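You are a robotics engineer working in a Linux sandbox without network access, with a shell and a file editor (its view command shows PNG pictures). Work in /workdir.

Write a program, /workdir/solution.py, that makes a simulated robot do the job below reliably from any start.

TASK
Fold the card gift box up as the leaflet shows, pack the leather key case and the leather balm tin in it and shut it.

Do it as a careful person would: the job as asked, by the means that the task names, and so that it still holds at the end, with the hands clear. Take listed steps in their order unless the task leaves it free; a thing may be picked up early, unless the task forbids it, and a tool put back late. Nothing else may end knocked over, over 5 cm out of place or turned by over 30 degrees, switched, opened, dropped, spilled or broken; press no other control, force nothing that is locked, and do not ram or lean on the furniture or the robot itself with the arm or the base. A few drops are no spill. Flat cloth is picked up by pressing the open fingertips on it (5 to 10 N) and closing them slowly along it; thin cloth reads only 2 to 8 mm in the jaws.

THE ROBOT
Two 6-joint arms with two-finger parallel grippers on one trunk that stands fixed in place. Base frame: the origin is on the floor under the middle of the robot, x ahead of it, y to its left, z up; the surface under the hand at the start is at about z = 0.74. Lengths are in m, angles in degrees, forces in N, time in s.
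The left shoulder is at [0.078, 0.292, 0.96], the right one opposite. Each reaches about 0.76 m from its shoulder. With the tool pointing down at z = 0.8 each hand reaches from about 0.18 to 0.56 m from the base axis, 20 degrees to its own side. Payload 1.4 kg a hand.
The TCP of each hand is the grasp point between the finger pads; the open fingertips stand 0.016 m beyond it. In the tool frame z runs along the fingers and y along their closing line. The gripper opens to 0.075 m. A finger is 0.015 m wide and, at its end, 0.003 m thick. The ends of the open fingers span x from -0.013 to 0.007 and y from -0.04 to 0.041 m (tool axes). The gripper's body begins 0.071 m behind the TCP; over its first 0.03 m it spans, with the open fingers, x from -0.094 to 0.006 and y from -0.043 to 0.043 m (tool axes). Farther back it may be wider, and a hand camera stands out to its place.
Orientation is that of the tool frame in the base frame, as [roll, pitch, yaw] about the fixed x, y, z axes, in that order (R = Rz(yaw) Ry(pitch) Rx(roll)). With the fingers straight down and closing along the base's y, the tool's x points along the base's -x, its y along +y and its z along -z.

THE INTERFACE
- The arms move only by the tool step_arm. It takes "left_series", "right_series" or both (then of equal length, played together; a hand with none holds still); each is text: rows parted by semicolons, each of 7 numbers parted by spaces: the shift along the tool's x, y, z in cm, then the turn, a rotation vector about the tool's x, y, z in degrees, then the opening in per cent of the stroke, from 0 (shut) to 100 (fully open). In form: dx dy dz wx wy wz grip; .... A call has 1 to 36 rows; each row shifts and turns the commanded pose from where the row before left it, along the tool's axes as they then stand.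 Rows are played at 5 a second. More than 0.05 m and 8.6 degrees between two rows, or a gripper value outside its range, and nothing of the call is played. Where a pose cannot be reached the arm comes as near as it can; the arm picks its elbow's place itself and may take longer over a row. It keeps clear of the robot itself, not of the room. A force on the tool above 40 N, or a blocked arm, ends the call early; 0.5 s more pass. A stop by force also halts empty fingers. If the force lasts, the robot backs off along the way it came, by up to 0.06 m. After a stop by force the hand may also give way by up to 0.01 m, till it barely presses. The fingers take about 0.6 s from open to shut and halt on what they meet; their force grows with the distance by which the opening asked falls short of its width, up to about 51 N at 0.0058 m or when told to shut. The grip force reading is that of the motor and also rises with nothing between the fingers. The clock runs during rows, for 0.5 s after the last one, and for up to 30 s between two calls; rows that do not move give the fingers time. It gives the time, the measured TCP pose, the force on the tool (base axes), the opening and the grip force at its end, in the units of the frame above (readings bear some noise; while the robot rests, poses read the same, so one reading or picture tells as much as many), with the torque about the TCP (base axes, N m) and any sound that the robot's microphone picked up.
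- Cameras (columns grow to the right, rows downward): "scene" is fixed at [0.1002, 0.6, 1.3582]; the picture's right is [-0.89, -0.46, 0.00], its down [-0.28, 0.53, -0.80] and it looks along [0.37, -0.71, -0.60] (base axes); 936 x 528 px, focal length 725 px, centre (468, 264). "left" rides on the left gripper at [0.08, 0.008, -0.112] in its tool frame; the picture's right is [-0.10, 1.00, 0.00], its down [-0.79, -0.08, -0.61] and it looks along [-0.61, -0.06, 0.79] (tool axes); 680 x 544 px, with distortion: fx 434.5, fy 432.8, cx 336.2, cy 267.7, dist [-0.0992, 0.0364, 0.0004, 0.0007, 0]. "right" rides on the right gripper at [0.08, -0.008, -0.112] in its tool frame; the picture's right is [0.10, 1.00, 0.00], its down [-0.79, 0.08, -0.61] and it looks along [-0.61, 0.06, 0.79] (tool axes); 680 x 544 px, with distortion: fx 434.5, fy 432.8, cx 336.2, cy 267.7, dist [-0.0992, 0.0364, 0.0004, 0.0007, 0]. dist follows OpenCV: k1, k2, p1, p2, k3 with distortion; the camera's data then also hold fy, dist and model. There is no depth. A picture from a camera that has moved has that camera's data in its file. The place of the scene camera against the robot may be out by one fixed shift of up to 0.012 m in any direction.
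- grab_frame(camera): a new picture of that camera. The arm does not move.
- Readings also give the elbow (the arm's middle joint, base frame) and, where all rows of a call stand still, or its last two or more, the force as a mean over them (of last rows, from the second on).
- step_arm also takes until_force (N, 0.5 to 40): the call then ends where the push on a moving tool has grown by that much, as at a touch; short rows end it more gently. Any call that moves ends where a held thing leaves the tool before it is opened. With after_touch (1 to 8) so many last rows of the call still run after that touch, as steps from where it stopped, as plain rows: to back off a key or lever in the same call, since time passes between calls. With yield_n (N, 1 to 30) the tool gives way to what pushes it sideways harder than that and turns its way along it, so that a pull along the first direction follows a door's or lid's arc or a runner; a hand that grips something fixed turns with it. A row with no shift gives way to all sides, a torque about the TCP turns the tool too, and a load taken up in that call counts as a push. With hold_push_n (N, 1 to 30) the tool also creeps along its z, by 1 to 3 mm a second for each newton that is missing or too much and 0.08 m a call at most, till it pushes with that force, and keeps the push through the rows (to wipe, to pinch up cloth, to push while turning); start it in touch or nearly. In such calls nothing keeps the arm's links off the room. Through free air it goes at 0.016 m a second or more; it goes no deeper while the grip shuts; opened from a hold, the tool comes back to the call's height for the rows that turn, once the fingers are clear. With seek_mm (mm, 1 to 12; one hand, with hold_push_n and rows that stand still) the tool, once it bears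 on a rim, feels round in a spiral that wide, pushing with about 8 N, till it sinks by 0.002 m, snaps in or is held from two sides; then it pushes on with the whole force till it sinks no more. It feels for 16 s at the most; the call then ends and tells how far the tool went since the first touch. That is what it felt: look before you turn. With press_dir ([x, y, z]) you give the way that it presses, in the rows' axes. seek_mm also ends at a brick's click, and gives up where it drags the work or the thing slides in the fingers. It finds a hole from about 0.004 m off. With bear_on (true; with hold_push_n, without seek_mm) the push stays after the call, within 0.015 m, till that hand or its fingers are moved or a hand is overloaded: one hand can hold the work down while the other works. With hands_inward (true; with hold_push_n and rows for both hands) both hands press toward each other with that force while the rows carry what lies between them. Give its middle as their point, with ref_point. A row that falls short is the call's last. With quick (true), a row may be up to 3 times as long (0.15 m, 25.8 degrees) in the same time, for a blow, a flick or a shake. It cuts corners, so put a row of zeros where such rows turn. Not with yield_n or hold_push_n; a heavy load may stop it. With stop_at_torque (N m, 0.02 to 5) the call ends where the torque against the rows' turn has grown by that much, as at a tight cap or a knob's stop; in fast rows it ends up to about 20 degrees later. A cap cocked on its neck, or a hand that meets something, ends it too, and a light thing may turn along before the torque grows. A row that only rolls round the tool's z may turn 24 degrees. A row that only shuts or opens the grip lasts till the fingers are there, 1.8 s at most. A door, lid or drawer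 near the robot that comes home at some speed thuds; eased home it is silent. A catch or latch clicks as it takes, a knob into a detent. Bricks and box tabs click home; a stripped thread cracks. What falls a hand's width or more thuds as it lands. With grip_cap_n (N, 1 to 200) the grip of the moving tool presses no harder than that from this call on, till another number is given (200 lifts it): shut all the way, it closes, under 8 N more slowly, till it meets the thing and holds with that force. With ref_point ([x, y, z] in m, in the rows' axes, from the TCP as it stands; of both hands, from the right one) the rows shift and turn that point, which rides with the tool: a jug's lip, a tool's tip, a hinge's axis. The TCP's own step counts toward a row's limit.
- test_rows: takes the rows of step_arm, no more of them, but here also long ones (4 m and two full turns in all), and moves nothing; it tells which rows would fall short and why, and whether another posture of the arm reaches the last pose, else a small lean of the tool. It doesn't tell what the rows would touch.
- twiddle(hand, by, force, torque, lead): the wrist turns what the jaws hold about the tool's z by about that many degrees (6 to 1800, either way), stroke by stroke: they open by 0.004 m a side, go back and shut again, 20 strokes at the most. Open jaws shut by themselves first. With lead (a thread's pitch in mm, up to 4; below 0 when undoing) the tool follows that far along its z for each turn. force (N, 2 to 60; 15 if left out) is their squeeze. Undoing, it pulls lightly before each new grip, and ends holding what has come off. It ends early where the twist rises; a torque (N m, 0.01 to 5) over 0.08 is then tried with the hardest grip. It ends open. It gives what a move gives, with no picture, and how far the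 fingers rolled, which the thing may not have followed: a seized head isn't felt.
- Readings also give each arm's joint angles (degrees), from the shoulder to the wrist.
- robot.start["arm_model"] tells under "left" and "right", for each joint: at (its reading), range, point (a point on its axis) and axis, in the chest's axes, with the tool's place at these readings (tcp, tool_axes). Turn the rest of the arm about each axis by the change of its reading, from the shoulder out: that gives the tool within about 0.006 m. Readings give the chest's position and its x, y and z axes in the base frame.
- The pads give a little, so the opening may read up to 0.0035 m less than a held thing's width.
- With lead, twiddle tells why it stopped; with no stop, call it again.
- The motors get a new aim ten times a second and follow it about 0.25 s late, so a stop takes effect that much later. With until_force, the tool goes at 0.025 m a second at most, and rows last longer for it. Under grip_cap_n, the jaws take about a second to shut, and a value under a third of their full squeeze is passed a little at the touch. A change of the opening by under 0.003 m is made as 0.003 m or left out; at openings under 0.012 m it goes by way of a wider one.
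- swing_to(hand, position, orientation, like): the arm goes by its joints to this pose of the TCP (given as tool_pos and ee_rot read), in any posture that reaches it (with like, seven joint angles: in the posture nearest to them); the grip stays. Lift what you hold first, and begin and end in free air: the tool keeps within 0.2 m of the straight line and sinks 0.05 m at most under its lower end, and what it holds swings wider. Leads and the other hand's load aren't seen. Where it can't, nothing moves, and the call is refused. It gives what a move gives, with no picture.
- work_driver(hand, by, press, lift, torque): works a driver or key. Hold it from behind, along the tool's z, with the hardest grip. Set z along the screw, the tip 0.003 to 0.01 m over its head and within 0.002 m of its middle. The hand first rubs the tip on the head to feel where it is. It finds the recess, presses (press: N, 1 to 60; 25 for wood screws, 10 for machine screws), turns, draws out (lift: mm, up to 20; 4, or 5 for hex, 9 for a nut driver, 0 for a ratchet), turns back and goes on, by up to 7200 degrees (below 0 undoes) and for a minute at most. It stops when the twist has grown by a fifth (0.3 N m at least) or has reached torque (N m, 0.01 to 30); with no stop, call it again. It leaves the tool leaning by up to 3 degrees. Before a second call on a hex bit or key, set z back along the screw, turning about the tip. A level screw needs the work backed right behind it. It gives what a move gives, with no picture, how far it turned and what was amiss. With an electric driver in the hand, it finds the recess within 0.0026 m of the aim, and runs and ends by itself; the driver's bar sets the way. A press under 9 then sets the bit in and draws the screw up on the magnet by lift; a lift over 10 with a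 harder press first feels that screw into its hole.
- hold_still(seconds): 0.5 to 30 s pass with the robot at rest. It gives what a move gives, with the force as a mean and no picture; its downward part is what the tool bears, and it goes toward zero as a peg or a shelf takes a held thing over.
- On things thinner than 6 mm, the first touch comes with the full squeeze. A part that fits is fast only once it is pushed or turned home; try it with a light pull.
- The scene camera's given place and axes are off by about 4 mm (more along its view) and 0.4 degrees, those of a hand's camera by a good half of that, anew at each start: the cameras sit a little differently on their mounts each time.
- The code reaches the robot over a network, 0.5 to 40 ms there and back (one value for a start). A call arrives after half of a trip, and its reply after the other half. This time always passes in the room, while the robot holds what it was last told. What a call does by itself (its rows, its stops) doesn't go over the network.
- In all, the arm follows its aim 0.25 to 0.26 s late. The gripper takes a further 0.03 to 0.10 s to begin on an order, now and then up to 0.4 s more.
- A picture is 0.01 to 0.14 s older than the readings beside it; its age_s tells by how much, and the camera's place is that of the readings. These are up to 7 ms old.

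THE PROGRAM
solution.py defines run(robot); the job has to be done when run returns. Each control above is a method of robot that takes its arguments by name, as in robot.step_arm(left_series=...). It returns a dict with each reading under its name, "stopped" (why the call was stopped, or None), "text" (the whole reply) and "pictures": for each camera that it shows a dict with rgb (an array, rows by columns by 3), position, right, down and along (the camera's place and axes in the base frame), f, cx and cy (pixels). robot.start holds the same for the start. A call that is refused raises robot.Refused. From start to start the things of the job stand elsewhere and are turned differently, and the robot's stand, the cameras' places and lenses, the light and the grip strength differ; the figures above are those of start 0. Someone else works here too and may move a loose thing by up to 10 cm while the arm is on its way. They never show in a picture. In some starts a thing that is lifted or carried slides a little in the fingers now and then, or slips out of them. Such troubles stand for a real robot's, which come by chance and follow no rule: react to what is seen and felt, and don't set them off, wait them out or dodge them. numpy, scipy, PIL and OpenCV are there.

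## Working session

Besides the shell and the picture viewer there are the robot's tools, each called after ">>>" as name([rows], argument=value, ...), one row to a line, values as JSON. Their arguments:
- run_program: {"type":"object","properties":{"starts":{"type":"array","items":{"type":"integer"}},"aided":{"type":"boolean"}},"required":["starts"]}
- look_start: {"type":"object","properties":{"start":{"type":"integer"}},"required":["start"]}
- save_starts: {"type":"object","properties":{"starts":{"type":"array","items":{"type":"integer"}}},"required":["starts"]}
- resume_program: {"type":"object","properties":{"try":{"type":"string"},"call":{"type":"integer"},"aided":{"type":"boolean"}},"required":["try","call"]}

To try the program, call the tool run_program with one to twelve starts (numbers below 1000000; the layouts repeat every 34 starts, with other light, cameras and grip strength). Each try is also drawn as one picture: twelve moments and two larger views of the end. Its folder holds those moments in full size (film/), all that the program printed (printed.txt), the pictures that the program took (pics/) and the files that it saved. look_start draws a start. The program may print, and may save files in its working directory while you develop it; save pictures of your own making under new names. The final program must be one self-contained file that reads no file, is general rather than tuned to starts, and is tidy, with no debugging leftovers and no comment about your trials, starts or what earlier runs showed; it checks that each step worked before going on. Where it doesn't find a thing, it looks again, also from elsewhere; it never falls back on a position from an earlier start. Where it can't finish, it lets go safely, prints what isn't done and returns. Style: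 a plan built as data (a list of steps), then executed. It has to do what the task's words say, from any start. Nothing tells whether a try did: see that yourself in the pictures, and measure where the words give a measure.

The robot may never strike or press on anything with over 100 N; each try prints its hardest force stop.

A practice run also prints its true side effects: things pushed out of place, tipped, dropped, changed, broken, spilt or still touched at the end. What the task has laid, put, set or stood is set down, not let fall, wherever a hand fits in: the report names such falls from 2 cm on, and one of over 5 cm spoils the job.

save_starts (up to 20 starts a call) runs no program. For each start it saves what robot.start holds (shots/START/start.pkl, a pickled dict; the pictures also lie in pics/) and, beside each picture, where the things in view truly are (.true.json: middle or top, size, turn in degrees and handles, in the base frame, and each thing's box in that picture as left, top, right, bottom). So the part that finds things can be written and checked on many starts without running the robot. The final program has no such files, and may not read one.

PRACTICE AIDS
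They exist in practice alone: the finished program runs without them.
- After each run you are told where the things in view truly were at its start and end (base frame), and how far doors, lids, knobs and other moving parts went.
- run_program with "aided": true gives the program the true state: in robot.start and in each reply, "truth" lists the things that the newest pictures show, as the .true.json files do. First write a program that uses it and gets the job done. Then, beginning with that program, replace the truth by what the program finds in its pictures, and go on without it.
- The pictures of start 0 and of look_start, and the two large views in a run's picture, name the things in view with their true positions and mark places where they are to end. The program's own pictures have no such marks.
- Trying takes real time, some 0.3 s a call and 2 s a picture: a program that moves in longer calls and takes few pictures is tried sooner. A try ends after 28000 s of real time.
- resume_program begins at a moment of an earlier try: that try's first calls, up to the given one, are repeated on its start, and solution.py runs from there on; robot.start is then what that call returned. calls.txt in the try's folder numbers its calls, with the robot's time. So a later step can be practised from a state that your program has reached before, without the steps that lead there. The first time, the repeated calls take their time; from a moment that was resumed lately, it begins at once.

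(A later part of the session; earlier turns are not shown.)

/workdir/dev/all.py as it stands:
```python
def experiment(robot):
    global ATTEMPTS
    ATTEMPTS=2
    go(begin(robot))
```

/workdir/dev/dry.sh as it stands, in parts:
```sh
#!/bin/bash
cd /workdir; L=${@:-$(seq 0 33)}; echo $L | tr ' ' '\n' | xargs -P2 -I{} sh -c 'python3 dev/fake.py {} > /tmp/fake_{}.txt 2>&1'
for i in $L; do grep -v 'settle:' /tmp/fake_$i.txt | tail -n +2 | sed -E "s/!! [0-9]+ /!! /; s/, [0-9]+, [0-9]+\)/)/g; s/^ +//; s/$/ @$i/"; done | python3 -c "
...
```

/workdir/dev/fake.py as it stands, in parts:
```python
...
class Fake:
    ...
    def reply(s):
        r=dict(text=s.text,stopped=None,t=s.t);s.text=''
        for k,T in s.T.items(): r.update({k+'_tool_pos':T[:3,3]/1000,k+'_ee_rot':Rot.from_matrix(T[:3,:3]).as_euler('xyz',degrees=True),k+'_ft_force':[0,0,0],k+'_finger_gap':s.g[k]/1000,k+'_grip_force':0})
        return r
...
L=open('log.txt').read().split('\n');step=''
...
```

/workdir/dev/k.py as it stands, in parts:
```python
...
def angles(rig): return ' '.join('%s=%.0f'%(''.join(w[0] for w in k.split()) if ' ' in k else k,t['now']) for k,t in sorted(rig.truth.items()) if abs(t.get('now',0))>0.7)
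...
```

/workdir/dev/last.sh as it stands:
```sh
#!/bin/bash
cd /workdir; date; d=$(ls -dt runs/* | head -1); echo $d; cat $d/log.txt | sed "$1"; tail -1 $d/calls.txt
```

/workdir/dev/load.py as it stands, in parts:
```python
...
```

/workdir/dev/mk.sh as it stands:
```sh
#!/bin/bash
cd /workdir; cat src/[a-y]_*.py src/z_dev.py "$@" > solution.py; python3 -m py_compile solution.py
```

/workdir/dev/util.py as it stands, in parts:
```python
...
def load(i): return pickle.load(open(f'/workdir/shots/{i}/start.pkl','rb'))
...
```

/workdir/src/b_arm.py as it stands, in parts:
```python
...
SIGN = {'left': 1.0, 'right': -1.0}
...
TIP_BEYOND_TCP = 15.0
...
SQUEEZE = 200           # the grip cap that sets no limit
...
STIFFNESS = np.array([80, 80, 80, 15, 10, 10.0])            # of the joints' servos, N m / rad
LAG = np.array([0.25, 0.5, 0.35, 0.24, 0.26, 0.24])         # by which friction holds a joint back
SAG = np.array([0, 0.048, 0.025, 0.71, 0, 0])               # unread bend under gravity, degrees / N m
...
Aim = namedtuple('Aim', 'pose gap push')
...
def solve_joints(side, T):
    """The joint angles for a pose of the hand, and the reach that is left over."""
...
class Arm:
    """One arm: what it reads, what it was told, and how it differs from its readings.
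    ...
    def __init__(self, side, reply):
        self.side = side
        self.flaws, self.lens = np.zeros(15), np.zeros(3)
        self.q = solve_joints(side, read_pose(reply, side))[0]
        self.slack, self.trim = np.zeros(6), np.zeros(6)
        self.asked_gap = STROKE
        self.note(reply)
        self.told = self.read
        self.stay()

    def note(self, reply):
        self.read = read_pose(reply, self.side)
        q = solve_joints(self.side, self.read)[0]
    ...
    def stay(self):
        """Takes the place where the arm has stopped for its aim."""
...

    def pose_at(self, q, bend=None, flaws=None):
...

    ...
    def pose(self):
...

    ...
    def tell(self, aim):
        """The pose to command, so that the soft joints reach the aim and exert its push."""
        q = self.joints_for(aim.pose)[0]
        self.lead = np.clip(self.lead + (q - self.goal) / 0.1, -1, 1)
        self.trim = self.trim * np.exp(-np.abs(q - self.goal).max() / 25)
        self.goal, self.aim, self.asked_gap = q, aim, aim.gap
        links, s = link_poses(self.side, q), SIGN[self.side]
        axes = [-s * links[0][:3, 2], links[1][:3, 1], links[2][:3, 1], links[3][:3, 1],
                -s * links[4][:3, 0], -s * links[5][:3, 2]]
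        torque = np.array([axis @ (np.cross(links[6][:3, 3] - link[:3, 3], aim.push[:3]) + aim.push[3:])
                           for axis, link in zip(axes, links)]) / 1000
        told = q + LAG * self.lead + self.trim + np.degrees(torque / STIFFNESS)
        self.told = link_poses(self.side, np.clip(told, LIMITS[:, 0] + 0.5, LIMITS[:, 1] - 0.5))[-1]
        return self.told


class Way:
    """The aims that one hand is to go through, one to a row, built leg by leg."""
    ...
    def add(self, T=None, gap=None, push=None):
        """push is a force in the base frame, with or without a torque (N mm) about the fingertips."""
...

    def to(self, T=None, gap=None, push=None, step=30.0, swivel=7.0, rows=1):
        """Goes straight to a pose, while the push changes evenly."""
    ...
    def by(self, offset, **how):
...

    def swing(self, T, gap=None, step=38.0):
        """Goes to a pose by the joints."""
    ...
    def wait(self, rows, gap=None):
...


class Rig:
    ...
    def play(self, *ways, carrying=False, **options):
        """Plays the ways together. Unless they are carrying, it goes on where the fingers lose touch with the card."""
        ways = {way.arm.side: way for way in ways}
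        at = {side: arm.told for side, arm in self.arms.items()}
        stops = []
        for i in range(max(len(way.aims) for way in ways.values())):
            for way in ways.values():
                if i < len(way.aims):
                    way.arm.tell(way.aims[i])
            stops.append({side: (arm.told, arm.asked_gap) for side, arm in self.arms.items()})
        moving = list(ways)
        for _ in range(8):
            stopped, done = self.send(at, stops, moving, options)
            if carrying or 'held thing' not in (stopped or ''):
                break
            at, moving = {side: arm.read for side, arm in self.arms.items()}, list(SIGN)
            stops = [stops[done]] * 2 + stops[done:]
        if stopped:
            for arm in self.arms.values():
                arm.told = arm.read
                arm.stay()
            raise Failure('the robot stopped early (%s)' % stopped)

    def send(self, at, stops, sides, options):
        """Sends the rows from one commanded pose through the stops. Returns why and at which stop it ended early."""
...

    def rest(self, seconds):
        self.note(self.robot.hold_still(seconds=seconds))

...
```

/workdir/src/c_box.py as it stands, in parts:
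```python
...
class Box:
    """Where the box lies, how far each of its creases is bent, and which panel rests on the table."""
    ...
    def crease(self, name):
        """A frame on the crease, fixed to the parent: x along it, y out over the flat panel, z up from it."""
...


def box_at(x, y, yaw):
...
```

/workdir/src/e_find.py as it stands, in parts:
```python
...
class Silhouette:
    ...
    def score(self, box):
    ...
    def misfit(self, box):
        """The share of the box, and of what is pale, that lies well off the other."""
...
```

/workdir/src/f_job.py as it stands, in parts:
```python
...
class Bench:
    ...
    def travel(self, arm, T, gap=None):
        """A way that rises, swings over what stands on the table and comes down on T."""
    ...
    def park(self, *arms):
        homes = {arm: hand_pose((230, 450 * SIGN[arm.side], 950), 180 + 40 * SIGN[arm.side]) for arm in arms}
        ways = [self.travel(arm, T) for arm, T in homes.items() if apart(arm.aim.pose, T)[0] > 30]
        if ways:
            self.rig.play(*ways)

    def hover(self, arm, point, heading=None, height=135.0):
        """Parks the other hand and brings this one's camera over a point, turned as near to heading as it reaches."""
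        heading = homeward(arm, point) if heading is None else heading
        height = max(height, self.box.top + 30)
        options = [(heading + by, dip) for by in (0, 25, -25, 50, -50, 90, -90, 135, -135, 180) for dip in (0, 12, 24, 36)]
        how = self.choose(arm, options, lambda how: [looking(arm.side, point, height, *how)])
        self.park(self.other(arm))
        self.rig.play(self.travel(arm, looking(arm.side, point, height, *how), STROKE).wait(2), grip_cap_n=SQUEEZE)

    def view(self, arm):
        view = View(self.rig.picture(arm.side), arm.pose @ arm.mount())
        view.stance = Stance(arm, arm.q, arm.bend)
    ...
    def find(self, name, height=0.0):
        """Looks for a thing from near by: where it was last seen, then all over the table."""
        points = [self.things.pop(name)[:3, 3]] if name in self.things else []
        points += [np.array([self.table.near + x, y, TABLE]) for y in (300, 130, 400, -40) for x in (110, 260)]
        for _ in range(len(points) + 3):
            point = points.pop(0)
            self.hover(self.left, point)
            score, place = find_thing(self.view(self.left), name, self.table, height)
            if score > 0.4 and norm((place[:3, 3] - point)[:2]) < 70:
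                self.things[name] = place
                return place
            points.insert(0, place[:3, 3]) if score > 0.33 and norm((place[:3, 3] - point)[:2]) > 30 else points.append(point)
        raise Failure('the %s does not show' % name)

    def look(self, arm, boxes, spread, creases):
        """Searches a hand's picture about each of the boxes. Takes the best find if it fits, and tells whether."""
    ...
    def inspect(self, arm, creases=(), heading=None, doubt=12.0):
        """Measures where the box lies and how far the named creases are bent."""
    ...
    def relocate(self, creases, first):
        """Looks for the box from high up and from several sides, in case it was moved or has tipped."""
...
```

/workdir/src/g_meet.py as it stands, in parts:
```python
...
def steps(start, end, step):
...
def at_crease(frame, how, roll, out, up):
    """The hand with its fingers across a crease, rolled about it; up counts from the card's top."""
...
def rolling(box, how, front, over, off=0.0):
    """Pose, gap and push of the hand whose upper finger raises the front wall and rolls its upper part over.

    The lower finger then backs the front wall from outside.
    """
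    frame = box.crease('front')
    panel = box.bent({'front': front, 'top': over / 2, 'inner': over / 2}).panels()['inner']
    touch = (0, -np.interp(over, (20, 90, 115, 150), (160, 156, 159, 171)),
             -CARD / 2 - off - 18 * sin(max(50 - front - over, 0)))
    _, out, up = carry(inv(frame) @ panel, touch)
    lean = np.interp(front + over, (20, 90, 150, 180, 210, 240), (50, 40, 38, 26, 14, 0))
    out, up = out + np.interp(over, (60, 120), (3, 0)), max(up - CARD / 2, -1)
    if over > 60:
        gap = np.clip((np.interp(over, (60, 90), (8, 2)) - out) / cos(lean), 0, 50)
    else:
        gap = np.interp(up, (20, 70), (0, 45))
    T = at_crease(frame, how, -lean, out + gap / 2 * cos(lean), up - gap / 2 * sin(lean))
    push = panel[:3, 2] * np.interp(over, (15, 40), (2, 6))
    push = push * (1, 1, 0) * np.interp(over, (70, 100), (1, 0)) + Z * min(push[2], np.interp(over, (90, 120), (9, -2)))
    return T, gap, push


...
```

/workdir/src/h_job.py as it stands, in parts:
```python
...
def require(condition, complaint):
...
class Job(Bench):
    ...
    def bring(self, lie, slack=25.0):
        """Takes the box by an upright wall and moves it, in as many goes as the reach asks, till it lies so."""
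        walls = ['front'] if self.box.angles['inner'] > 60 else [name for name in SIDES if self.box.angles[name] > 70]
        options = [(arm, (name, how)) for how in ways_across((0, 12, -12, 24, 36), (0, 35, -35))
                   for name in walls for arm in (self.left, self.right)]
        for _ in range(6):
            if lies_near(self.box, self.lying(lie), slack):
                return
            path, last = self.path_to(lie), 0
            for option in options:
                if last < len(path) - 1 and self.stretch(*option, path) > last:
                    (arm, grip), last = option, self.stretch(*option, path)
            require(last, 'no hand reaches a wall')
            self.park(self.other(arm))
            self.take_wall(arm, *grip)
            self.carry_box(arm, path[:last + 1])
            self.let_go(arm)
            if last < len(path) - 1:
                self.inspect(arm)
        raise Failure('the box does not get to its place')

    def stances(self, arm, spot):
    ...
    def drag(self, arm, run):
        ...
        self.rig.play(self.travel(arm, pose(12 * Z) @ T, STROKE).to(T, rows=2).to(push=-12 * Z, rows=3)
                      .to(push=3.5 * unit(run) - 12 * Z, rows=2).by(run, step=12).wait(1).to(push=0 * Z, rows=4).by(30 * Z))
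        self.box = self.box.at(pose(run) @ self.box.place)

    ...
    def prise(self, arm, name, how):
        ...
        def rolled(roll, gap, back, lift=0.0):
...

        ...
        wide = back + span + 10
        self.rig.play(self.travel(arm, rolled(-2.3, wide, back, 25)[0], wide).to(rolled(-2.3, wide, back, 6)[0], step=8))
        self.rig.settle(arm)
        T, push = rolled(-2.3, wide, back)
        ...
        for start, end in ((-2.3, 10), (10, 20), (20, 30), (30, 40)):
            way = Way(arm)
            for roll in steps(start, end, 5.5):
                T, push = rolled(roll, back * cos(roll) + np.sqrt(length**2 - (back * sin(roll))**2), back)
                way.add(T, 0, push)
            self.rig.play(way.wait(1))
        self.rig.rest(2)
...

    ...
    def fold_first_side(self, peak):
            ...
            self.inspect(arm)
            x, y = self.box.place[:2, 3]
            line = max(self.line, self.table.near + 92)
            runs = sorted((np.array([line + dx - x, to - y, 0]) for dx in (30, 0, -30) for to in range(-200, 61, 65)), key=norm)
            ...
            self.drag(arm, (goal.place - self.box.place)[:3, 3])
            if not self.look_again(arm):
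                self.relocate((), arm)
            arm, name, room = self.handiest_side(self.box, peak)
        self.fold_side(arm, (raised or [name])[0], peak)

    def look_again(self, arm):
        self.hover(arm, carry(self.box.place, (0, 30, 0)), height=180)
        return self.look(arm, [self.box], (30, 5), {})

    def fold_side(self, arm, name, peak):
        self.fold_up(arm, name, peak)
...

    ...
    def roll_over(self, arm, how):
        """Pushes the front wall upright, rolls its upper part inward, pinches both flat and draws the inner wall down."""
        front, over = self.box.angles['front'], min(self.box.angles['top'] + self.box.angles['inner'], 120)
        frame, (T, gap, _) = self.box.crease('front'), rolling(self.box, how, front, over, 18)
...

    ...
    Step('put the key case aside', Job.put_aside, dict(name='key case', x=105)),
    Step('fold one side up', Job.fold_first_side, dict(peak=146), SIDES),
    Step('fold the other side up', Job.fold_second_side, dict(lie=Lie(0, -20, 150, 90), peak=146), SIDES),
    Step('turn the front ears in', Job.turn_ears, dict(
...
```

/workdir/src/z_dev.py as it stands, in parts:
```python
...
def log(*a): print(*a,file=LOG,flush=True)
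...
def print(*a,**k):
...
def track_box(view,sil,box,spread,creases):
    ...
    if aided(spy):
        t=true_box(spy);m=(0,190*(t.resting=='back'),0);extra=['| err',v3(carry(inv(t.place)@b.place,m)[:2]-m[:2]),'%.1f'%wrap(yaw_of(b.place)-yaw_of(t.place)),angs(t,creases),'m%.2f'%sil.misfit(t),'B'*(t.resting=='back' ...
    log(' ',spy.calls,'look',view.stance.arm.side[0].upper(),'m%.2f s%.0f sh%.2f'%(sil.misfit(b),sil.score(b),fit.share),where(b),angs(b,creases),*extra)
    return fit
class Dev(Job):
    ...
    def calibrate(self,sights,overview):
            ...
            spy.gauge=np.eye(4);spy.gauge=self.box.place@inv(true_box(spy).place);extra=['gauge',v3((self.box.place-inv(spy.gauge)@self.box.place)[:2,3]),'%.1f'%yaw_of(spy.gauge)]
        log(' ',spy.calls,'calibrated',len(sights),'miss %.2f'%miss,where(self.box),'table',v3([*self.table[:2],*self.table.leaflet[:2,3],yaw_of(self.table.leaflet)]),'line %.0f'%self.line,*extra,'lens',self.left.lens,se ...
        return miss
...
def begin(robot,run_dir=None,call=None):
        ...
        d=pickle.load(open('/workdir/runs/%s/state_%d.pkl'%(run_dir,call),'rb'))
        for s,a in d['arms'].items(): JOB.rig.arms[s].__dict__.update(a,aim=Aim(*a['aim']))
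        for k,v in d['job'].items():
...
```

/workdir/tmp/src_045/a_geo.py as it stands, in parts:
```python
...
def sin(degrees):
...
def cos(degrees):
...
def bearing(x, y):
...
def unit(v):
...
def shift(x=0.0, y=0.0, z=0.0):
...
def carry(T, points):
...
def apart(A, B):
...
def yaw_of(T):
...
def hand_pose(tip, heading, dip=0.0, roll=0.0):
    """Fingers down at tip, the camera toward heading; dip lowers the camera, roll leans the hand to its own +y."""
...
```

```bash
cd /workdir; for r in 030 031 032 035; do d=$(ls -d runs/$r*); echo "=== $r"; awk '/^def experiment/,0' $d/solution.py | head -22 | cut -c1-200;  cut -c1-150 $d/log.txt | grep -v "TEXT.*held" | sed -E 's/ (s|fe|be)[+-]=[0-9]*//g; s/ r tip.*\|/ |/; s/\| [0-9. -]+ fr/| fr/; s/the commanded pose.*//; s/ +/ /g' | head -24; done
```

```text
=== 030
def experiment(robot):
    j=begin(robot,'029_start9',156);L,R=j.left,j.right
    pin(j,R,(0,44),(90,42),26)
    how=j.choose(L,[(hd,d,0) for d in(10,0,20,-10) for hd in(180,0)],lambda how:[rolling(j.box,how,*a)[0] for a in((40,0),(90,0),(90,60),(90,120),(90,150))],[R.pose])
    f0=j.box.angles['front'];j.how=how
    j.rig.play(Way(L).to(*rolling(j.box,how,f0,0,18)[:2]).to(rolling(j.box,how,f0,0)[0],step=8));w=Way(L)
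    for a in steps(f0,90,7): w.add(*rolling(j.box,how,a,5))
    j.rig.play(w.wait(1));note('pushed',L,R);o=5
    for o1 in(90,120,135,150):
        w=Way(L)
        for a in steps(o,o1,6): w.add(*rolling(j.box,how,90,a))
        j.rig.play(w.wait(1),carry_on=True);note('roll%d'%o1,L,R);o=o1
    save('rolled');fr=j.box.crease('front')
    low=lambda gap:at_crease(fr,how,0,2-gap/2,3)
    j.rig.play(Way(L).to(low(36),36,-1*Z,rows=3).wait(1),carry_on=True);note('low',L,R)
    for g in(30,24,18,12,6,0):
        j.rig.play(Way(L).to(low(max(g,9)),g,rows=2).wait(1),carry_on=True);note('squeeze%d'%g,L)
    j.rig.rest(3);save('squeezed')
    j.rig.play(Way(L).to(push=0*Z,rows=2).to(gap=40,rows=3).by(90*Z),Way(R).wait(5).to(push=0*Z,rows=3).to(R.aim.pose@shift(z=-80)));note('free',L,R)
    j.box=j.box.bent({'front':90,'top':90,'inner':90})
    j.look(L,{'front':5,'top':5,'inner':5});save('front')
 158 holding | fr=39 to=1 in=1 be
 chose l [180 -10 0] room 47 apart 11
 160 pushed l tip[ 0.7 -83.4 80.8] aim[ 0. -84.9 79.9] F[ 2.4 -3.8 2.6] g45.2 r tip[10. 47.9 -3.9] aim[-0. 44. 4.8] F[ 0.4 -0.1 26.5] g0.0 
 161 roll90 l tip[ 0.4 -53. 47.9] aim[ -0. -50. 49.3] F[ 2.7 -1.5 5.9] g40.2 r tip[ 9.9 48. -3.8] aim[-0. 44. 4.8] F[ 0.2 2. 25.8] g0.0 
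 162 roll120 l tip[ 0.7 -53.9 34. ] aim[ 0. -48.4 33.6] F[ 2. -3.8 5. ] g40.2 r tip[ 9.9 48. -3.8] aim[-0. 44. 4.8] F[ 0.5 0.7 26.5] g0.0
 163 roll135 l tip[ 1.2 -51.3 26.6] aim[ 0. -49.1 24. ] F[ 8.6 -6. 6.4] g39.8 r tip[ 9.9 48. -3.8] aim[-0. 44. 4.8] F[ 2.4 1.7 26.3] g0.0
 164 roll150 l tip[ 1. -52.2 23.2] aim[ 0. -51.8 14.2] F[ 3.4 -3.9 5.5] g33.1 r tip[ 9.9 48. -3.8] aim[-0. 44. 4.8] F[ 0.9 1.2 26.2] g0.0
SAVED rolled 164 t=388
 165 low l tip[ 0.1 -50.5 19.3] aim[ -0. -50.5 5.4] F[-0.9 0.1 5.6] g36.3 | 4
 166 squeeze30 l tip[ 0.3 -54.5 18.5] aim[ -0. -53.5 5.4] F[-9.2 6.6 2.9] g28.9 | fr=90 to=98 in=51
 167 squeeze24 l tip[ 1.2 -57.1 17.9] aim[ 0.2 -56.5 5.4] F[-3.6 3.6 4.4] g23.4 | fr=90 to=98 in=59
 168 squeeze18 l tip[ 1.8 -59. 18. ] aim[ 0.2 -59.5 5.4] F[-0.9 0.5 4.3] g20.3 | fr=89 to=93 in=69
 169 squeeze12 l tip[ 1.9 -60.9 18.8] aim[ 0.2 -62.5 5.4] F[-3.7 1.5 4.8] g14.8 | fr=90 to=75 in=95
 170 squeeze6 l tip[ 2. -63. 18.9] aim[ 0.2 -64. 5.4] F[-2.4 0.8 5.4] g8.6 | fr=90 to=69 in=111
 171 squeeze0 l tip[ 2. -63. 18.9] aim[ 0.2 -64. 5.4] F[-1.9 1. 4.6] g8.6 | fr=90 to=69 in=111
SAVED squeezed 172 t=401
 173 free l tip[ -0.4 -63.5 97.6] aim[ 0.2 -64. 95.4] F[-1.3 0.4 -1.1] g39.8 | 
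 174 look l 0.23 396.4 -29.8 180.2 fr=103 to=90 in=90 | true 402.6 -31.6 179.7 fr=52 to=54 in=62
SAVED front 174 t=404
=== 031
def experiment(robot):
    j=begin(robot,'030_start9',172);L,R=j.left,j.right;how=j.how
    j.box=j.box.bent({'front':90,'top':69,'inner':111})
    fr=j.box.crease('front');low=lambda gap,up=3:at_crease(fr,how,0,2-gap/2,up)
    j.view(R)
    for cap in(25,12,6):
        j.rig.play(Way(L).to(low(9,16),0,0*Z,rows=4).wait(2),carry_on=True,grip_cap_n=cap);note('cap%d'%cap,L)
    j.view(R)
    j.rig.play(Way(L).to(low(9,2),0,-10*Z,rows=6).wait(2),carry_on=True,grip_cap_n=8);note('slid',L)
    j.rig.play(Way(L).to(push=-2*Z,rows=4).wait(4),carry_on=True,grip_cap_n=200);note('squeezed',L)
    j.view(R)
    j.rig.play(Way(L).wait(6),carry_on=True,grip_cap_n=10);note('cap10',L)
    save('low')
    j.rig.play(Way(R).to(push=0*Z,rows=3).to(R.aim.pose@shift(z=-70)))
    pts=[carry(j.box.place,(x,-61.5,55)) for x in(-70,-55,70,55)]
    opt=j.choose(R,[(*p,hd,d,r) for p in pts for d in(0,20,35,-20,-35) for r in(0,20,-20,35,-35) for hd in range(0,360,45)],lambda o:[standing(np.array(o[:3]),o[3:])],[L.pose])
    p,h=np.array(opt[:3]),opt[3:]
    j.rig.play(j.travel(R,standing(p,h,15),0));j.rig.settle(R)
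    j.rig.play(Way(R).to(standing(p,h),rows=2))
    for f in(8,16,24,32):
        j.rig.play(Way(R).to(push=-f*Z,rows=3).wait(2),carry_on=True);note('press%d'%f,L,R)
    j.rig.play(Way(L).wait(6),carry_on=True,grip_cap_n=200);note('cap200',L,R)
 174 cap25 l tip[ 2.5 -64.6 20.5] aim[ 0.2 -64. 18.4] F[ 5.5 -3.7 -1.9] g8.6 | fr=90 to=70 in=110 fe
 175 cap12 l tip[ 2.4 -64.7 20.5] aim[ 0.2 -64. 18.4] F[ 4.1 -2.4 -1.3] g8.6 | fr=90 to=70 in=110 fe
 176 cap6 l tip[ 2.4 -64.7 20.5] aim[ 0.2 -64. 18.4] F[ 3.6 -2.4 -1.3] g8.6 | fr=90 to=70 in=110 fe-
 178 slid l tip[ 1.7 -64.1 16.2] aim[ 0.2 -64. 4.4] F[-5.6 3.6 15.4] g8.6 | fr=90 to=70 in=110 fe-
 179 squeezed l tip[ 1.4 -64.2 17.8] aim[ 0.2 -64. 4.4] F[ 1.6 -1.3 7.3] g8.6 | fr=90 to=70 in=110
 181 cap10 l tip[ 1.4 -64.2 17.8] aim[ 0.2 -64. 4.4] F[ 0.9 -0.7 7.7] g8.6 | fr=90 to=70 in=110 fe
SAVED low 181 t=412
Traceback (most recent call last):
 File "solution.py", line 1178, in run
 try: experiment(robot)
 ~~~~~~~~~~^^^^^^^
 File "solution.py", line 1195, in experiment
 opt=j.choose(R,[(*p,hd,d,r) for p in pts for d in(0,20,35,-20,-35) for r in(0,20,-20,35,-35) for hd in range(0,360,45)],lambda o:[standing(np.arra
 File "solution.py", line 1152, in choose
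 o=Job.choose(self,arm,options,poses_for,beside,**k)
 File "solution.py", line 763, in choose
 raise Failure('the %s hand cannot reach there' % arm.side)
<run_path>.Failure: the right hand cannot reach there

=== 032
def experiment(robot):
    j=begin(robot,'030_start9',172);L,R=j.left,j.right;how=j.how
    j.box=j.box.bent({'front':90,'top':69,'inner':111})
    fr=j.box.crease('front');low=lambda gap,up=3,al=0:at_crease(fr,(how[0],how[1],al),0,2-gap/2,up)
    j.rig.play(Way(L).to(low(9,16),0,0*Z,rows=4),carry_on=True)
    j.rig.play(Way(L).wait(5,12),carry_on=True);note('gap12',L)
    j.rig.play(Way(L).wait(5,15),carry_on=True);note('gap15',L)
    j.rig.play(Way(L).wait(8,0),carry_on=True,grip_cap_n=10);note('cap10',L)
    j.rig.play(Way(L).to(low(9,2),0,-14*Z,rows=6).wait(2),carry_on=True);note('slid',L)
    j.rig.play(Way(L).to(push=-1*Z,rows=4).wait(4,15),carry_on=True,grip_cap_n=200);note('gap15',L)
    j.rig.play(Way(L).wait(5,0),carry_on=True);note('squeezed',L)
    j.view(R)
    j.rig.play(Way(L).wait(4,15).to(low(12,6,-55),step=8).wait(2),carry_on=True);note('moved',L)
    j.rig.play(Way(L).to(low(9,6,-55),0,rows=8),carry_on=True,grip_cap_n=12);note('cap12',L)
    save('low')
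    j.rig.play(Way(R).to(push=0*Z,rows=3).to(R.aim.pose@shift(z=-70)))
    pts=[carry(j.box.place,(x,-61.5,55)) for x in(-70,-55)]
    opt=j.choose(R,[(*p,hd,d,r) for p in pts for d in(0,20,35,-20,-35) for r in(0,20,-20,35,-35) for hd in range(0,360,45)],lambda o:[standing(np.array(o[:3]),o[3:])],[L.pose])
    p,h=np.array(opt[:3]),opt[3:]
    j.rig.play(j.travel(R,standing(p,h,15),0));j.rig.settle(R)
    j.rig.play(Way(R).to(standing(p,h),rows=2))
    for f in(8,16,24,32):
 174 gap12 l tip[ 2. -63.7 20.8] aim[ 0.2 -64. 18.4] F[ 0.9 -0.8 -1.2] g11.7 | fr=90 to=70 in=106 f
 175 gap15 l tip[ -0.4 -64.1 22.6] aim[ 0.2 -64. 18.4] F[ 3.1 -2. -0.4] g14.8 | fr=90 to=70 in=106 f
 176 cap10 l tip[ -0.5 -64. 23.1] aim[ 0.2 -64. 18.4] F[ 5.4 -3.5 -0.2] g9.7 | fr=90 to=69 in=109 fe
 177 slid l tip[ -1.1 -64.1 14.3] aim[ 0.2 -64. 4.4] F[-0.6 0.4 17.5] g9.7 | fr=90 to=70 in=109 fe-
 178 gap15 l tip[ 2.8 -65.7 3. ] aim[ 0.2 -63.8 4.4] F[-2.3 1.4 2.2] g14.4 | fr=90 to=76 in=102 f
 179 squeezed l tip[ 2.4 -64.9 3. ] aim[ 0.2 -63.8 4.4] F[-3.7 2.8 1.7] g8.6 | fr=90 to=78 in=103
 181 moved l tip[ 57.7 -65.3 5.1] aim[ 55.2 -62.4 8.4] F[-5.8 3.5 -1.7] g15.2 | fr=90 to=78 in=102 f
 182 cap12 l tip[ 57.2 -65.4 5.1] aim[ 55.2 -63.9 8.4] F[-2.4 2.4 0.4] g8.6 | fr=90 to=78 in=103 fe
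SAVED low 182 t=420
Traceback (most recent call last):
 File "solution.py", line 1178, in run
 try: experiment(robot)
 ~~~~~~~~~~^^^^^^^
 File "solution.py", line 1197, in experiment
 opt=j.choose(R,[(*p,hd,d,r) for p in pts for d in(0,20,35,-20,-35) for r in(0,20,-20,35,-35) for hd in range(0,360,45)],lambda o:[standing(np.arra
 File "solution.py", line 1152, in choose
 o=Job.choose(self,arm,options,poses_for,beside,**k)
 File "solution.py", line 763, in choose
 raise Failure('the %s hand cannot reach there' % arm.side)
<run_path>.Failure: the right hand cannot reach there

=== 035
def experiment(robot):
    j=begin(robot,'030_start9',172);L,R=j.left,j.right;how=j.how
    fr=j.box.crease('front');low=lambda gap,up=3,al=0:at_crease(fr,(how[0],how[1],al),0,2-gap/2,up)
    j.rig.play(Way(L).to(low(9,10),0,-4*Z,rows=3).wait(2),carry_on=True,grip_cap_n=13);note('cap',L)
    for f in(14,20,25,30):
        j.rig.play(Way(L).to(low(9,0),push=-f*Z,rows=3).wait(2),carry_on=True);note('drag%d'%f,L)
    j.rig.play(Way(L).to(push=0*Z,rows=5).wait(2),carry_on=True,grip_cap_n=200);note('squeezed',L)
    j.rig.play(Way(L).wait(4,30),carry_on=True);note('gap30',L)
    j.rig.play(Way(L).by(70*Z,push=0*Z).wait(2,75));note('up',L);j.view(L)
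    T=lambda up:at_crease(fr,(how[0],0,0),0,-4.5,54+up)
    j.rig.play(Way(L).to(T(12),0).wait(3));j.rig.settle(L)
    j.rig.play(Way(L).to(T(0),rows=3))
    for f in(12,28):
        j.rig.play(Way(L).to(push=-f*Z,rows=4).wait(2),carry_on=True);note('press%d'%f,L)
    j.rig.play(Way(L).to(push=0*Z,rows=4).by(40*Z));note('free',L,R)
    j.rig.play(Way(R).to(push=0*Z,rows=3).to(R.aim.pose@shift(z=-70)));note('free',L,R)
    j.box=j.box.bent({'front':90,'top':90,'inner':90});j.look(R,{'front':5,'top':5,'inner':5});save('front')
 173 cap l tip[ 1.8 -64.2 18.9] aim[ 0.2 -64. 12.4] F[-0.5 -0.1 3.7] g8.6/29 | fr=90 to=70 in=110 f
 174 drag14 l tip[ 1.7 -64.7 15.1] aim[ 0.2 -64. 2.4] F[-0.5 0.7 18.8] g8.6/29 | fr=90 to=70 in=110
 175 drag20 l tip[ 1.9 -64.9 13.7] aim[ 0.2 -64. 2.4] F[ 1.3 0.1 23.2] g8.6/29 | fr=90 to=71 in=109
 176 drag25 l tip[ 3.5 -65.9 11.5] aim[ 0.2 -64. 2.4] F[ 1.2 -0.4 28. ] g9.0/29 | fr=90 to=73 in=108
 177 drag30 l tip[ 5.2 -67.1 6.2] aim[ 0.2 -64. 2.4] F[-0.4 0.8 30.4] g9.0/30 | fr=90 to=78 in=102
 178 squeezed l tip[ 1.6 -64.3 17.1] aim[ 0.2 -64. 2.4] F[ 1.5 -0.6 6. ] g9.0/30 | fr=90 to=79 in=101 s-
 179 gap30 l tip[ 0.2 -63.3 8. ] aim[ 0.2 -64. 2.4] F[ 1.4 -0.9 2.8] g29.6/0 | fr=90 to=79 in=100
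 180 up l tip[ 0.4 -65.1 73. ] aim[ 0.2 -64. 72.4] F[ 3.3 -2.1 -1. ] g74.9/0 | fr=90 to=79 in=100 fe
 TEXT 187 heard: click, click
 187 press12 l tip[ 2.4 -64. 51.6] aim[ 0.2 -62. 55.5] F[ 0.9 -0.4 11.7] g0.0/34 | fr=90 to=81 in=98
 188 press28 l tip[ 4.6 -65. 46.1] aim[ 0.2 -62. 55.5] F[-0.7 1.2 25.1] g0.0/34 | fr=90 to=89 in=90
 189 free l tip[ 0.7 -62.2 98.5] aim[ 0.2 -61.8 95.5] F[ 0.9 -0.4 -2.1] g0.0/33 r tip[10.2 47.9 -3.8] aim[ 0.5 44.2 4.8] F[ 0.1 0.8 27.6] g0.0/
 190 free l tip[ 0.7 -61.9 98.2] aim[ 0.2 -61.8 95.5] F[ 0.6 -0.4 -1.8] g0.0/34 r tip[ 0.3 88.5 60.3] aim[ 0.6 91. 56.9] F[-5.8 -0.8 -2.3] g0.0/
 191 look r 0.38 400.5 -28.7 180.9 fr=81 to=81 in=89 | true 402.8 -31.4 179.8 fr=89 to=90 in=89
SAVED front 191 t=427
```

```bash
cd /workdir; grep -h "blocked" runs/0[0-4]*/log.txt runs/0[0-4]*/printed.txt 2>/dev/null | grep -v "^PRINT\|^Trying" | cut -c1-110 | sort | uniq -c | head; cat > /tmp/b.py <<'E'
exec(open('/workdir/dev/load.py').read())
st=pickle.load(open('/workdir/shots/9/start.pkl','rb'))
def off(side,T,push,extra=np.zeros(3)):
    a=Arm(side,st);a.tell(Aim(T,0,np.r_[push,0,0,0][:6]));a.lead*=0
    U=a.tell(Aim(T,0,np.r_[push,0,0,0][:6]));q=a.goal;A=a.pose_at(q,np.zeros(6))
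    tcp=lambda M:M@shift(z=-15)
    q2,reach=solve_joints(side,U)
    return 'd=%.0f ang=%.0f'%apart(tcp(pose(extra)@A),tcp(U)),np.round(q2-q,1),'q',np.round(q),'reach %.0f'%reach
def pr(name,place,panel,how,roll,extra):
    frame=Box(box_at(*place)).crease(panel);back=12;gap=back*cos(roll)+np.sqrt(51.5**2-(back*sin(roll))**2)
    T=at_crease(frame,how,roll,-back+(gap/2+1)*cos(roll),(gap/2+1)*sin(roll));pinned=carry(frame,(how[2],-back,0))-T[:3,3];push=-26*frame[:3,2]-2*frame[:3,1]
    print(name,roll,*off('right',T,np.r_[push,np.cross(pinned,push)],-extra*Z))
for roll in(0,20,30,40):
    pr('9a ok',(438,-56,148),'side+',(180,10,-25),roll,4);pr('9b ok',(405,-19,150),'side-',(0,10,0),roll,8);pr('24 blk',(445,-191,206),'side-',(0,0,0),roll,8);pr('26 blk',(463,-197,348),'side+',(0,10,25),roll,9)
fr=Box(box_at(402,-29,180)).crease('front')
for f,e in((30,4),(30,14),(14,45),(20,45),(25,45),(5,43)): print('roll',f,e,*off('left',at_crease(fr,(180,10,0),0,-2.5,0),-f*Z,e*Z))
E
python3 /tmp/b.py
```

```text
      1    STOP 102 stopped in row 3 (right hand): the arm was blocked (hand on something outside); the commanded pose
      1    STOP 170 stopped in row 21 (left hand): the arm was blocked (arm near the other arm); the commanded pose is
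      1    STOP 194 stopped in row 9 (left hand): the arm was blocked; the commanded pose is now the measured one
      1    STOP 195 stopped in row 9 (left hand): the arm was blocked; the commanded pose is now the measured one
      1    STOP 198 stopped in row 4 (right hand): the arm was blocked (hand on something outside); the commanded pose
      1    STOP 246 stopped in row 7 (right hand): the arm was blocked (arm near the robot's body); the commanded pose
      1    STOP 263 stopped in row 6 (right hand): the arm was blocked (arm near the robot's body); the commanded pose
      1    STOP 77 stopped in row 3 (right hand): the arm was blocked (hand on something outside); the commanded pose 
      1    STOP 94 stopped in row 3 (right hand): the arm was blocked (hand on something outside); the commanded pose 
9a ok 0 d=75 ang=12 [-0.6  7.1  3.8  0.7 -3.   0.4] q [ 46.  41. 101.  28.  88. -12.] reach 150
9b ok 0 d=97 ang=13 [ 0.6  8.7  4.5 -0.2  1.4 -0.3] q [ 28.  62.  59.  49.  85. -31.] reach 45
24 blk 0 d=105 ang=14 [-0.1  8.8  4.5 -0.8 -6.7  0.6] q [ 23.  65.  55.  60.  90. -93.] reach 36
26 blk 0 d=98 ang=13 [ 0.2  8.8  4.5 -0.8 -0.7 -0.3] q [  8.  66.  52.  58.  81. -70.] reach 31
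9a ok 20 d=70 ang=10 [-0.6  7.   3.4 -2.4  6.  -1.9] q [ 37.  45.  91.  40.  68. -19.] reach 120
9b ok 20 d=118 ang=19 [ 0.6  8.7  4.9  3.8 -6.8  1.9] q [ 35.  52.  80.  29. 103. -29.] reach 92
24 blk 20 d=144 ang=24 [-0.1  8.8  5.6  8.2 -5.5  2.8] q [ 23.  45.  94.  19.  89. -93.] reach 135
26 blk 20 d=138 ang=23 [ 0.2  8.8  5.5  7.6 -4.   2. ] q [ 11.  46.  91.  19.  88. -69.] reach 125
9a ok 30 d=75 ang=11 [-0.6  6.9  3.1 -4.8 10.  -3. ] q [ 33.  50.  84.  48.  59. -23.] reach 99
9b ok 30 d=127 ang=21 [  0.6   8.6   5.    5.1 -10.7   3. ] q [ 39.  50.  87.  21. 113. -28.] reach 111
24 blk 30 d=166 ang=28 [-0.1  8.8  5.9 12.4 -4.7  3.8] q [ 22.  40. 108.   0.  88. -93.] reach 182
26 blk 30 d=158 ang=27 [ 0.2  8.8  5.8 11.4 -5.4  3.1] q [ 12.  41. 105.   1.  93. -69.] reach 170
9a ok 40 d=85 ang=13 [-0.6  6.8  2.6 -7.6 13.2 -4. ] q [ 30.  57.  75.  58.  50. -29.] reach 74
9b ok 40 d=133 ang=23 [  0.6   8.5   4.9   5.8 -14.2   4. ] q [ 42.  49.  92.  12. 123. -29.] reach 127
24 blk 40 d=184 ang=32 [-0.1  8.8  6.  16.2 -3.8  4.7] q [ 22.  38. 120. -20.  88. -93.] reach 225
26 blk 40 d=174 ang=30 [ 0.2  8.8  5.9 14.7 -6.4  4.1] q [ 14.  39. 116. -17.  97. -70.] reach 210
roll 30 4 d=105 ang=14 [ 0.   9.   4.7  0.5  1.2 -0.1] q [37. 48. 87. 37. 96. 36.] reach 110
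roll 30 14 d=112 ang=14 [ 0.   9.   4.7  0.5  1.2 -0.1] q [37. 48. 87. 37. 96. 36.] reach 110
roll 14 45 d=87 ang=7 [-0.   4.2  2.2  0.2  0.6 -0. ] q [37. 48. 87. 37. 96. 36.] reach 103
roll 20 45 d=106 ang=10 [-0.   6.   3.2  0.3  0.8 -0. ] q [37. 48. 87. 37. 96. 36.] reach 105
roll 25 45 d=122 ang=12 [-0.   7.5  4.   0.4  1.  -0. ] q [37. 48. 87. 37. 96. 36.] reach 108
roll 5 43 d=57 ang=2 [-0.   1.5  0.8  0.1  0.2 -0. ] q [37. 48. 87. 37. 96. 36.] reach 99
```

```bash
cd /workdir; python3 - <<'E'
p='src/b_arm.py';s=open(p).read()
s=s.replace("""        told = q + LAG * self.lead + self.trim + np.degrees(torque / STIFFNESS)
""","""        give = np.degrees(torque / STIFFNESS)
        give *= MOST_GIVE / max(np.hypot(give[1:4].sum(), give[4]), MOST_GIVE)
        told = q + LAG * self.lead + self.trim + give
""")
s=s.replace("LAG = np.array(","MOST_GIVE = 21.0                                            # the turn by which the hand may trail its command\nLAG = np.array(")
s=s.replace("""        self.told = self.read
        self.stay()

    def note(self, reply):
""","""        self.told, self.adrift = self.read, False
        self.stay()

    def note(self, reply):
        self.joints = reply[self.side + '_joint angles']
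""")
s=s.replace("""            stopped, done = self.send(at, stops, moving, options)
""","""            stopped, done = self.send(at, stops, moving, options)
            for arm in self.arms.values():
                arm.adrift |= bool(stopped)
""")
s=s.replace('''    def rest(self, seconds):''','''    def realign(self, arm):
        """In free air: sets the commanded pose anew, which since a stop is known only roughly."""
        if arm.adrift:
            T = arm.told @ shift(z=-TIP_BEYOND_TCP)
            orientation = [bearing(T[2, 2], T[2, 1]), bearing(np.hypot(T[0, 0], T[1, 0]), -T[2, 0]), yaw_of(T)]
            self.note(self.robot.swing_to(hand=arm.side, position=(T[:3, 3] / 1000).tolist(),
                                          orientation=[float(angle) for angle in orientation], like=list(arm.joints)))
            arm.adrift = False

    def rest(self, seconds):''')
open(p,'w').write(s)

p='src/f_job.py';s=open(p).read()
s=s.replace("""        if ways:
            self.rig.play(*ways)
""","""        if ways:
            self.rig.play(*ways)
        for arm in arms:
            self.rig.realign(arm)
""")
s=s.replace("""STROKE).wait(2), grip_cap_n=SQUEEZE)

    def view""","""STROKE).wait(2), grip_cap_n=SQUEEZE)
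        self.rig.realign(arm)

    def view""")
s=s.replace("""            points.insert(0, place[:3, 3]) if score > 0.33 and norm((place[:3, 3] - point)[:2]) > 30 else points.append(point)
""","""            if score > 0.33 and norm((place[:3, 3] - point)[:2]) > 30:
                points.insert(0, place[:3, 3])
            else:
                points.append(point)
""")
open(p,'w').write(s)

p='src/g_meet.py';s=open(p).read()
s=s.replace("""        gap = np.clip((np.interp(over, (60, 90), (8, 2)) - out) / cos(lean), 0, 50)
    else:
        gap = np.interp(up, (20, 70), (0, 45))
""","""        gap = np.clip((54 * cos(front) + np.interp(over, (60, 80, 105), (20, 16, 2)) - out) / cos(lean), 0, 62)
    else:
        gap = np.interp(up, (20, 70), (0, 60))
""")
open(p,'w').write(s)

p='src/h_job.py';s=open(p).read()
s=s.replace("""        way = Way(arm)
        for angle in steps(max(over, 5), 150, 4):
            way.add(*rolling(self.box, how, 90, angle))
        self.rig.play(way.wait(3))
""","""        for start, end in ((max(over, 5), 90), (90, 120), (120, 150)):
            way = Way(arm)
            for angle in steps(start, end, 5):
                way.add(*rolling(self.box, how, 90, angle))
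            self.rig.play(way.wait(1))
        require(arm.lack < 22, 'the fingers do not get down beside the wall')
""")
s=s.replace("min(self.box.angles['top'] + self.box.angles['inner'], 120)","min(self.box.angles['top'] + self.box.angles['inner'], 80)")
s=s.replace("""        self.rig.play(self.travel(arm, rolled(-2.3, wide, back, 25)[0], wide).to(rolled(-2.3, wide, back, 6)[0], step=8))
""","""        above = 6 + length * sin(max(self.box.angles[name] - 3, 0))
        self.rig.play(self.travel(arm, rolled(-2.3, wide, back, above + 19)[0], wide)
                      .to(rolled(-2.3, wide, back, above)[0], step=8))
""")
s=s.replace("""                      .to(push=3.5 * unit(run) - 12 * Z, rows=2).by(run, step=12).wait(1).to(push=0 * Z, rows=4).by(30 * Z))
""","""                      .to(push=3.5 * unit(run) - 12 * Z, rows=2).by(run, step=12).wait(1))
        lack = np.clip((arm.aim.pose - arm.pose)[:3, 3] @ unit(run), 0, 35)
        self.rig.play(Way(arm).by(lack * unit(run), step=12).wait(1))
        arm.stay()
        self.rig.play(Way(arm).add(push=-8 * Z).to(push=0 * Z, rows=3).by(30 * Z))
""")
s=s.replace("""            self.inspect(arm)
            x, y = self.box.place[:2, 3]
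""","""            x, y = self.box.place[:2, 3]
""")
s=s.replace("""            if not self.look_again(arm):
                self.relocate((), arm)
""","""            self.hover(arm, carry(self.box.place, (0, 30, 0)), height=180)
            if not self.look(arm, [self.box], (30, 5), {}):
                self.relocate((), arm)
""")
a=s.index("    def look_again");b=s.index("    def fold_side(")
s=s[:a]+s[b:]
s=s.replace("dict(peak=146)","dict(peak=149)").replace("150, 90), peak=146","150, 90), peak=149")
open(p,'w').write(s)

p='src/z_dev.py';s=open(p).read()
s=s.replace("'m%.2f s%.0f sh%.2f'","'m%.3f s%.0f'").replace("(sil.misfit(b),sil.score(b),fit.share)","(sil.misfit(b),sil.score(b))").replace("'m%.2f'%sil.misfit(t)","'m%.3f'%sil.misfit(t)")
s=s.replace("for s,a in d['arms'].items(): JOB.rig.arms[s].__dict__.update(a,aim=Aim(*a['aim']))","for s,a in d['arms'].items(): JOB.rig.arms[s].__dict__.update(a,aim=Aim(*a['aim']))")
open(p,'w').write(s)
p='dev/fake.py';s=open(p).read()
s=s.replace("k+'_grip_force':0}","k+'_grip_force':0,k+'_joint angles':[0]*7}")
open(p,'w').write(s)
E
cat > dev/x21.py <<'E'
def experiment(robot):
    j=begin(robot);L,R=j.left,j.right
    def n(t): log(t,*['%s lack%s'%(a.side,(a.aim.pose-a.pose)[:3,3])+' ang%.1f'%apart(a.aim.pose,a.pose)[1] for a in(L,R)],j.rig.robot.t)
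    j.rig.play(*[Way(a).swing(hand_pose((330,250*SIGN[a.side],900),150*SIGN[a.side],10,15)).wait(2) for a in(L,R)]);n('there')
    L.told=pose((5,-4,12))@L.told
    j.rig.play(Way(L).by(30*X).wait(2));n('spoiled')
    L.adrift=R.adrift=True;j.rig.realign(L);n('realigned');j.rig.realign(R);n('realigned')
    j.rig.play(*[Way(a).swing(hand_pose((400,150*SIGN[a.side],880),100*SIGN[a.side],20,-10)).wait(2) for a in(L,R)]);n('moved')
    j.rig.play(*[Way(a).swing(hand_pose((330,250*SIGN[a.side],900),150*SIGN[a.side],10,15)).wait(2) for a in(L,R)]);n('back')
E
dev/mk.sh dev/all.py; dev/dry.sh 9 24; dev/mk.sh dev/x21.py
```

```text
[roll the front wall in and lock it] chose pin:2 R ((0, 44))   9:3 24:3 
[shut the box] !! shut:33<carry_out  )  9:-1 24:-1 
[pack the key case] !! hover:7<find , 'left')  24:-1 
```

>>> run_program(starts=[9])

```text
start 9: the program ran to its end; ended at 11 s after 6 calls; force stops 0; side effects: none; picture: runs/047_start9/film.png
truly, at the start (base frame, m): card gift box middle [0.448, -0.058, 0.741], turned 148.0 degrees; leather key case middle [0.567, 0.209, 0.75], turned -21.0 degrees; card gift box inside top [0.447, -0.059, 0.743], turned 148.0 degrees; leather balm tin middle [0.443, 0.249, 0.75], turned -82.0 degrees; card gift box lid flap middle [0.311, -0.28, 0.741], turned to 0.0 degrees (shut 90.0, open 0.0); card gift box left lid wing middle [0.438, -0.266, 0.741], turned to 0.0 degrees (shut 90.0, open 0.0); card gift box lid middle [0.354, -0.21, 0.741], turned to -0.0 degrees (shut 90.0, open 0.0); card gift box right lid wing middle [0.267, -0.16, 0.741], turned to 0.0 degrees (shut 90.0, open 0.0); card gift box back wall middle [0.4, -0.136, 0.741], turned to -0.0 degrees (shut 90.0, open 0.0); card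 gift box left back ear middle [0.495, -0.195, 0.741], turned to 0.0 degrees (shut 90.0, open 0.0); card gift box right back ear middle [0.305, -0.077, 0.741], turned to 0.0 degrees (shut 90.0, open 0.0)
truly, at the end (base frame, m): card gift box middle [0.448, -0.058, 0.741], turned 148.0 degrees; leather key case middle [0.567, 0.209, 0.75], turned -21.0 degrees; leather balm tin middle [0.443, 0.249, 0.75], turned -82.0 degrees; card gift box lid flap middle [0.311, -0.28, 0.741], turned to 0.0 degrees (shut 90.0, open 0.0); card gift box lid middle [0.354, -0.21, 0.741], turned to -0.0 degrees (shut 90.0, open 0.0); card gift box right lid wing middle [0.267, -0.16, 0.741], turned to 0.0 degrees (shut 90.0, open 0.0); card gift box left lid wing middle [0.438, -0.266, 0.741], turned to 0.0 degrees (shut 90.0, open 0.0); card gift box back wall middle [0.4, -0.136, 0.741], turned to -0.0 degrees (shut 90.0, open 0.0); card gift box right back ear middle [0.305, -0.077, 0.741], turned to 0.0 degrees (shut 90.0, open 0.0); card gift box left back ear middle [0.495, -0.195, 0.741], turned to 0.0 degrees (shut 90.0, open 0.0); card gift box right front ear middle [0.402, 0.08, 0.741], turned to -0.0 degrees (shut 90.0, open 0.0); card gift box right side middle [0.353, 0.001, 0.741], turned to -0.0 degrees (shut 90.0, open 0.0); card gift box left side middle [0.544, -0.117, 0.741], turned to -0.0 degrees (shut 90.0, open 0.0); card gift box inner wall middle [0.527, 0.069, 0.741], turned to -0.0 degrees (shut 90.0, open 0.0); card gift box wall top middle [0.512, 0.045, 0.741], turned to -0.0 degrees (shut 90.0, open 0.0); card gift box front wall middle [0.497, 0.021, 0.741], turned to -0.0 degrees (shut 90.0, open 0.0)
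truly, parts that move: card gift box lid flap turns from 90 (shut) to 0 (open) degrees: 0 at the start, 0 to 0 on the way, 0 at the end; card gift box left lid wing turns from 90 (shut) to 0 (open) degrees: 0 at the start, 0 to 0 on the way, 0 at the end; card gift box lid turns from 90 (shut) to 0 (open) degrees: -0 at the start, -0 to -0 on the way, -0 at the end; card gift box right lid wing turns from 90 (shut) to 0 (open) degrees: 0 at the start, 0 to 0 on the way, 0 at the end; card gift box back wall turns from 90 (shut) to 0 (open) degrees: -0 at the start, -0 to -0 on the way, -0 at the end; card gift box left back ear turns from 90 (shut) to 0 (open) degrees: 0 at the start, 0 to 0 on the way, 0 at the end; card gift box right back ear turns from 90 (shut) to 0 (open) degrees: 0 at the start, 0 to 0 on the way, 0 at the end; card gift box right front ear turns from 90 (shut) to 0 (open) degrees: -0 at the start, -0 to -0 on the way, -0 at the end
```

```bash
cd /workdir; dev/last.sh ''
```

```text
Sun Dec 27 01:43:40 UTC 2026
runs/047_start9
there left lack[ 0.6  0.3 -1.5] ang0.4 right lack[ 0.  -0.2  0.8] ang0.4 2.8
spoiled left lack[ 7.9 -3.  11.2] ang0.3 right lack[ 0.  -0.3  0.8] ang0.4 3.9
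realigned left lack[-0.1 -1.7  1.2] ang0.2 right lack[ 0.1 -0.2  0.8] ang0.4 4.7
realigned left lack[-0.2 -1.8  1.2] ang0.2 right lack[ 0.1 -0.2  0.4] ang0.5 5.4
moved left lack[-0.8  0.4  0.2] ang0.2 right lack[-0.9 -0.2  0.5] ang0.3 8.0
back left lack[-1.3 -0.1 -1.3] ang0.2 right lack[1.1 0.3 1.1] ang0.1 10.6
6 10.6 s step_arm
```

```bash
cd /workdir; cat > dev/brief.py <<'E'
"""Short form of a run's logs: brief.py RUN [from-step-text [to-step-text]]; with a range, all lines of it."""
import sys,glob,re
for d in sorted(glob.glob('/workdir/runs/%s*'%sys.argv[1])):
    L=open(d+'/log.txt').read().split('\n');print('==',d.split('/')[-1])
    if len(sys.argv)>2:
        on=False
        for l in L:
            if l.startswith('STEP'):
                if sys.argv[2] in l: on=True
                elif on and (len(sys.argv)<4 or sys.argv[3] in l): break
            if on and 'TEXT' not in l[:9] or on and 'heard' in l: print(re.sub(r' +',' ',l.replace('; the commanded pose is now the measured one',''))[:160])
        continue
    out='';A={}
    for l in L:
        if l.startswith('STEP'): out+=' '.join('%s=%s'%kv for kv in A.items())+'\n'+l[5:].replace(' call ',' @').rsplit(' ',1)[0]+': ';A={}
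        elif ' look ' in l:
            m=re.search(r'm(\S+) s\d+ \S+ \S+ \S+ (.*)\| err (\[.*\]) (\S+) (.*)m(\S+)',l)
            if m:
                e=[abs(int(x)) for x in m[3][1:-1].split()];da=[abs(int(a.split('=')[1])-int(b.split('=')[1])) for a,b in zip(m[2].split(),m[5].split())]
                if max(e)>4 or abs(float(m[4]))>1.5 or max(da+[0])>7 or float(m[1])>.01: out+='<look%s m%s %s err%s %s true %s> '%(l.split()[0],m[1],m[2].strip(),m[3],m[4],m[5].strip())
            elif 'err' not in l:
                m=re.search(r'm(\S+) s\d+',l)
                if float(m[1])>.01: out+='<look%s m%s> '%(l.split()[0],m[1])
        elif 'calibrated' in l: out+='<%s> '%' '.join(l.split()[2:5])
        elif ' find ' in l: out+='<%s> '%' '.join(l.split()[4:5]+l.split('err')[1].split() if 'err' in l else l.split()[4:7])
        elif l.startswith(('PRINT','GAVE','DONE','Trace','  File')) or 'Error' in l: out+='\n    '+l[:190]+' '
        elif 'STOP' in l[:9] and 'held' in l: out+='(left) '
        elif 'heard' in l: out+='(%s) '%l.split('heard:')[1].strip()
        elif '|' in l: A.update(re.findall(r'([a-z]{1,2}[+-]?)=(-?\d+)',l.split('|')[-1]))
    print((out+' '.join('%s=%s'%kv for kv in A.items())).strip())
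E
dev/mk.sh dev/all.py
```

```text
(no output)
```

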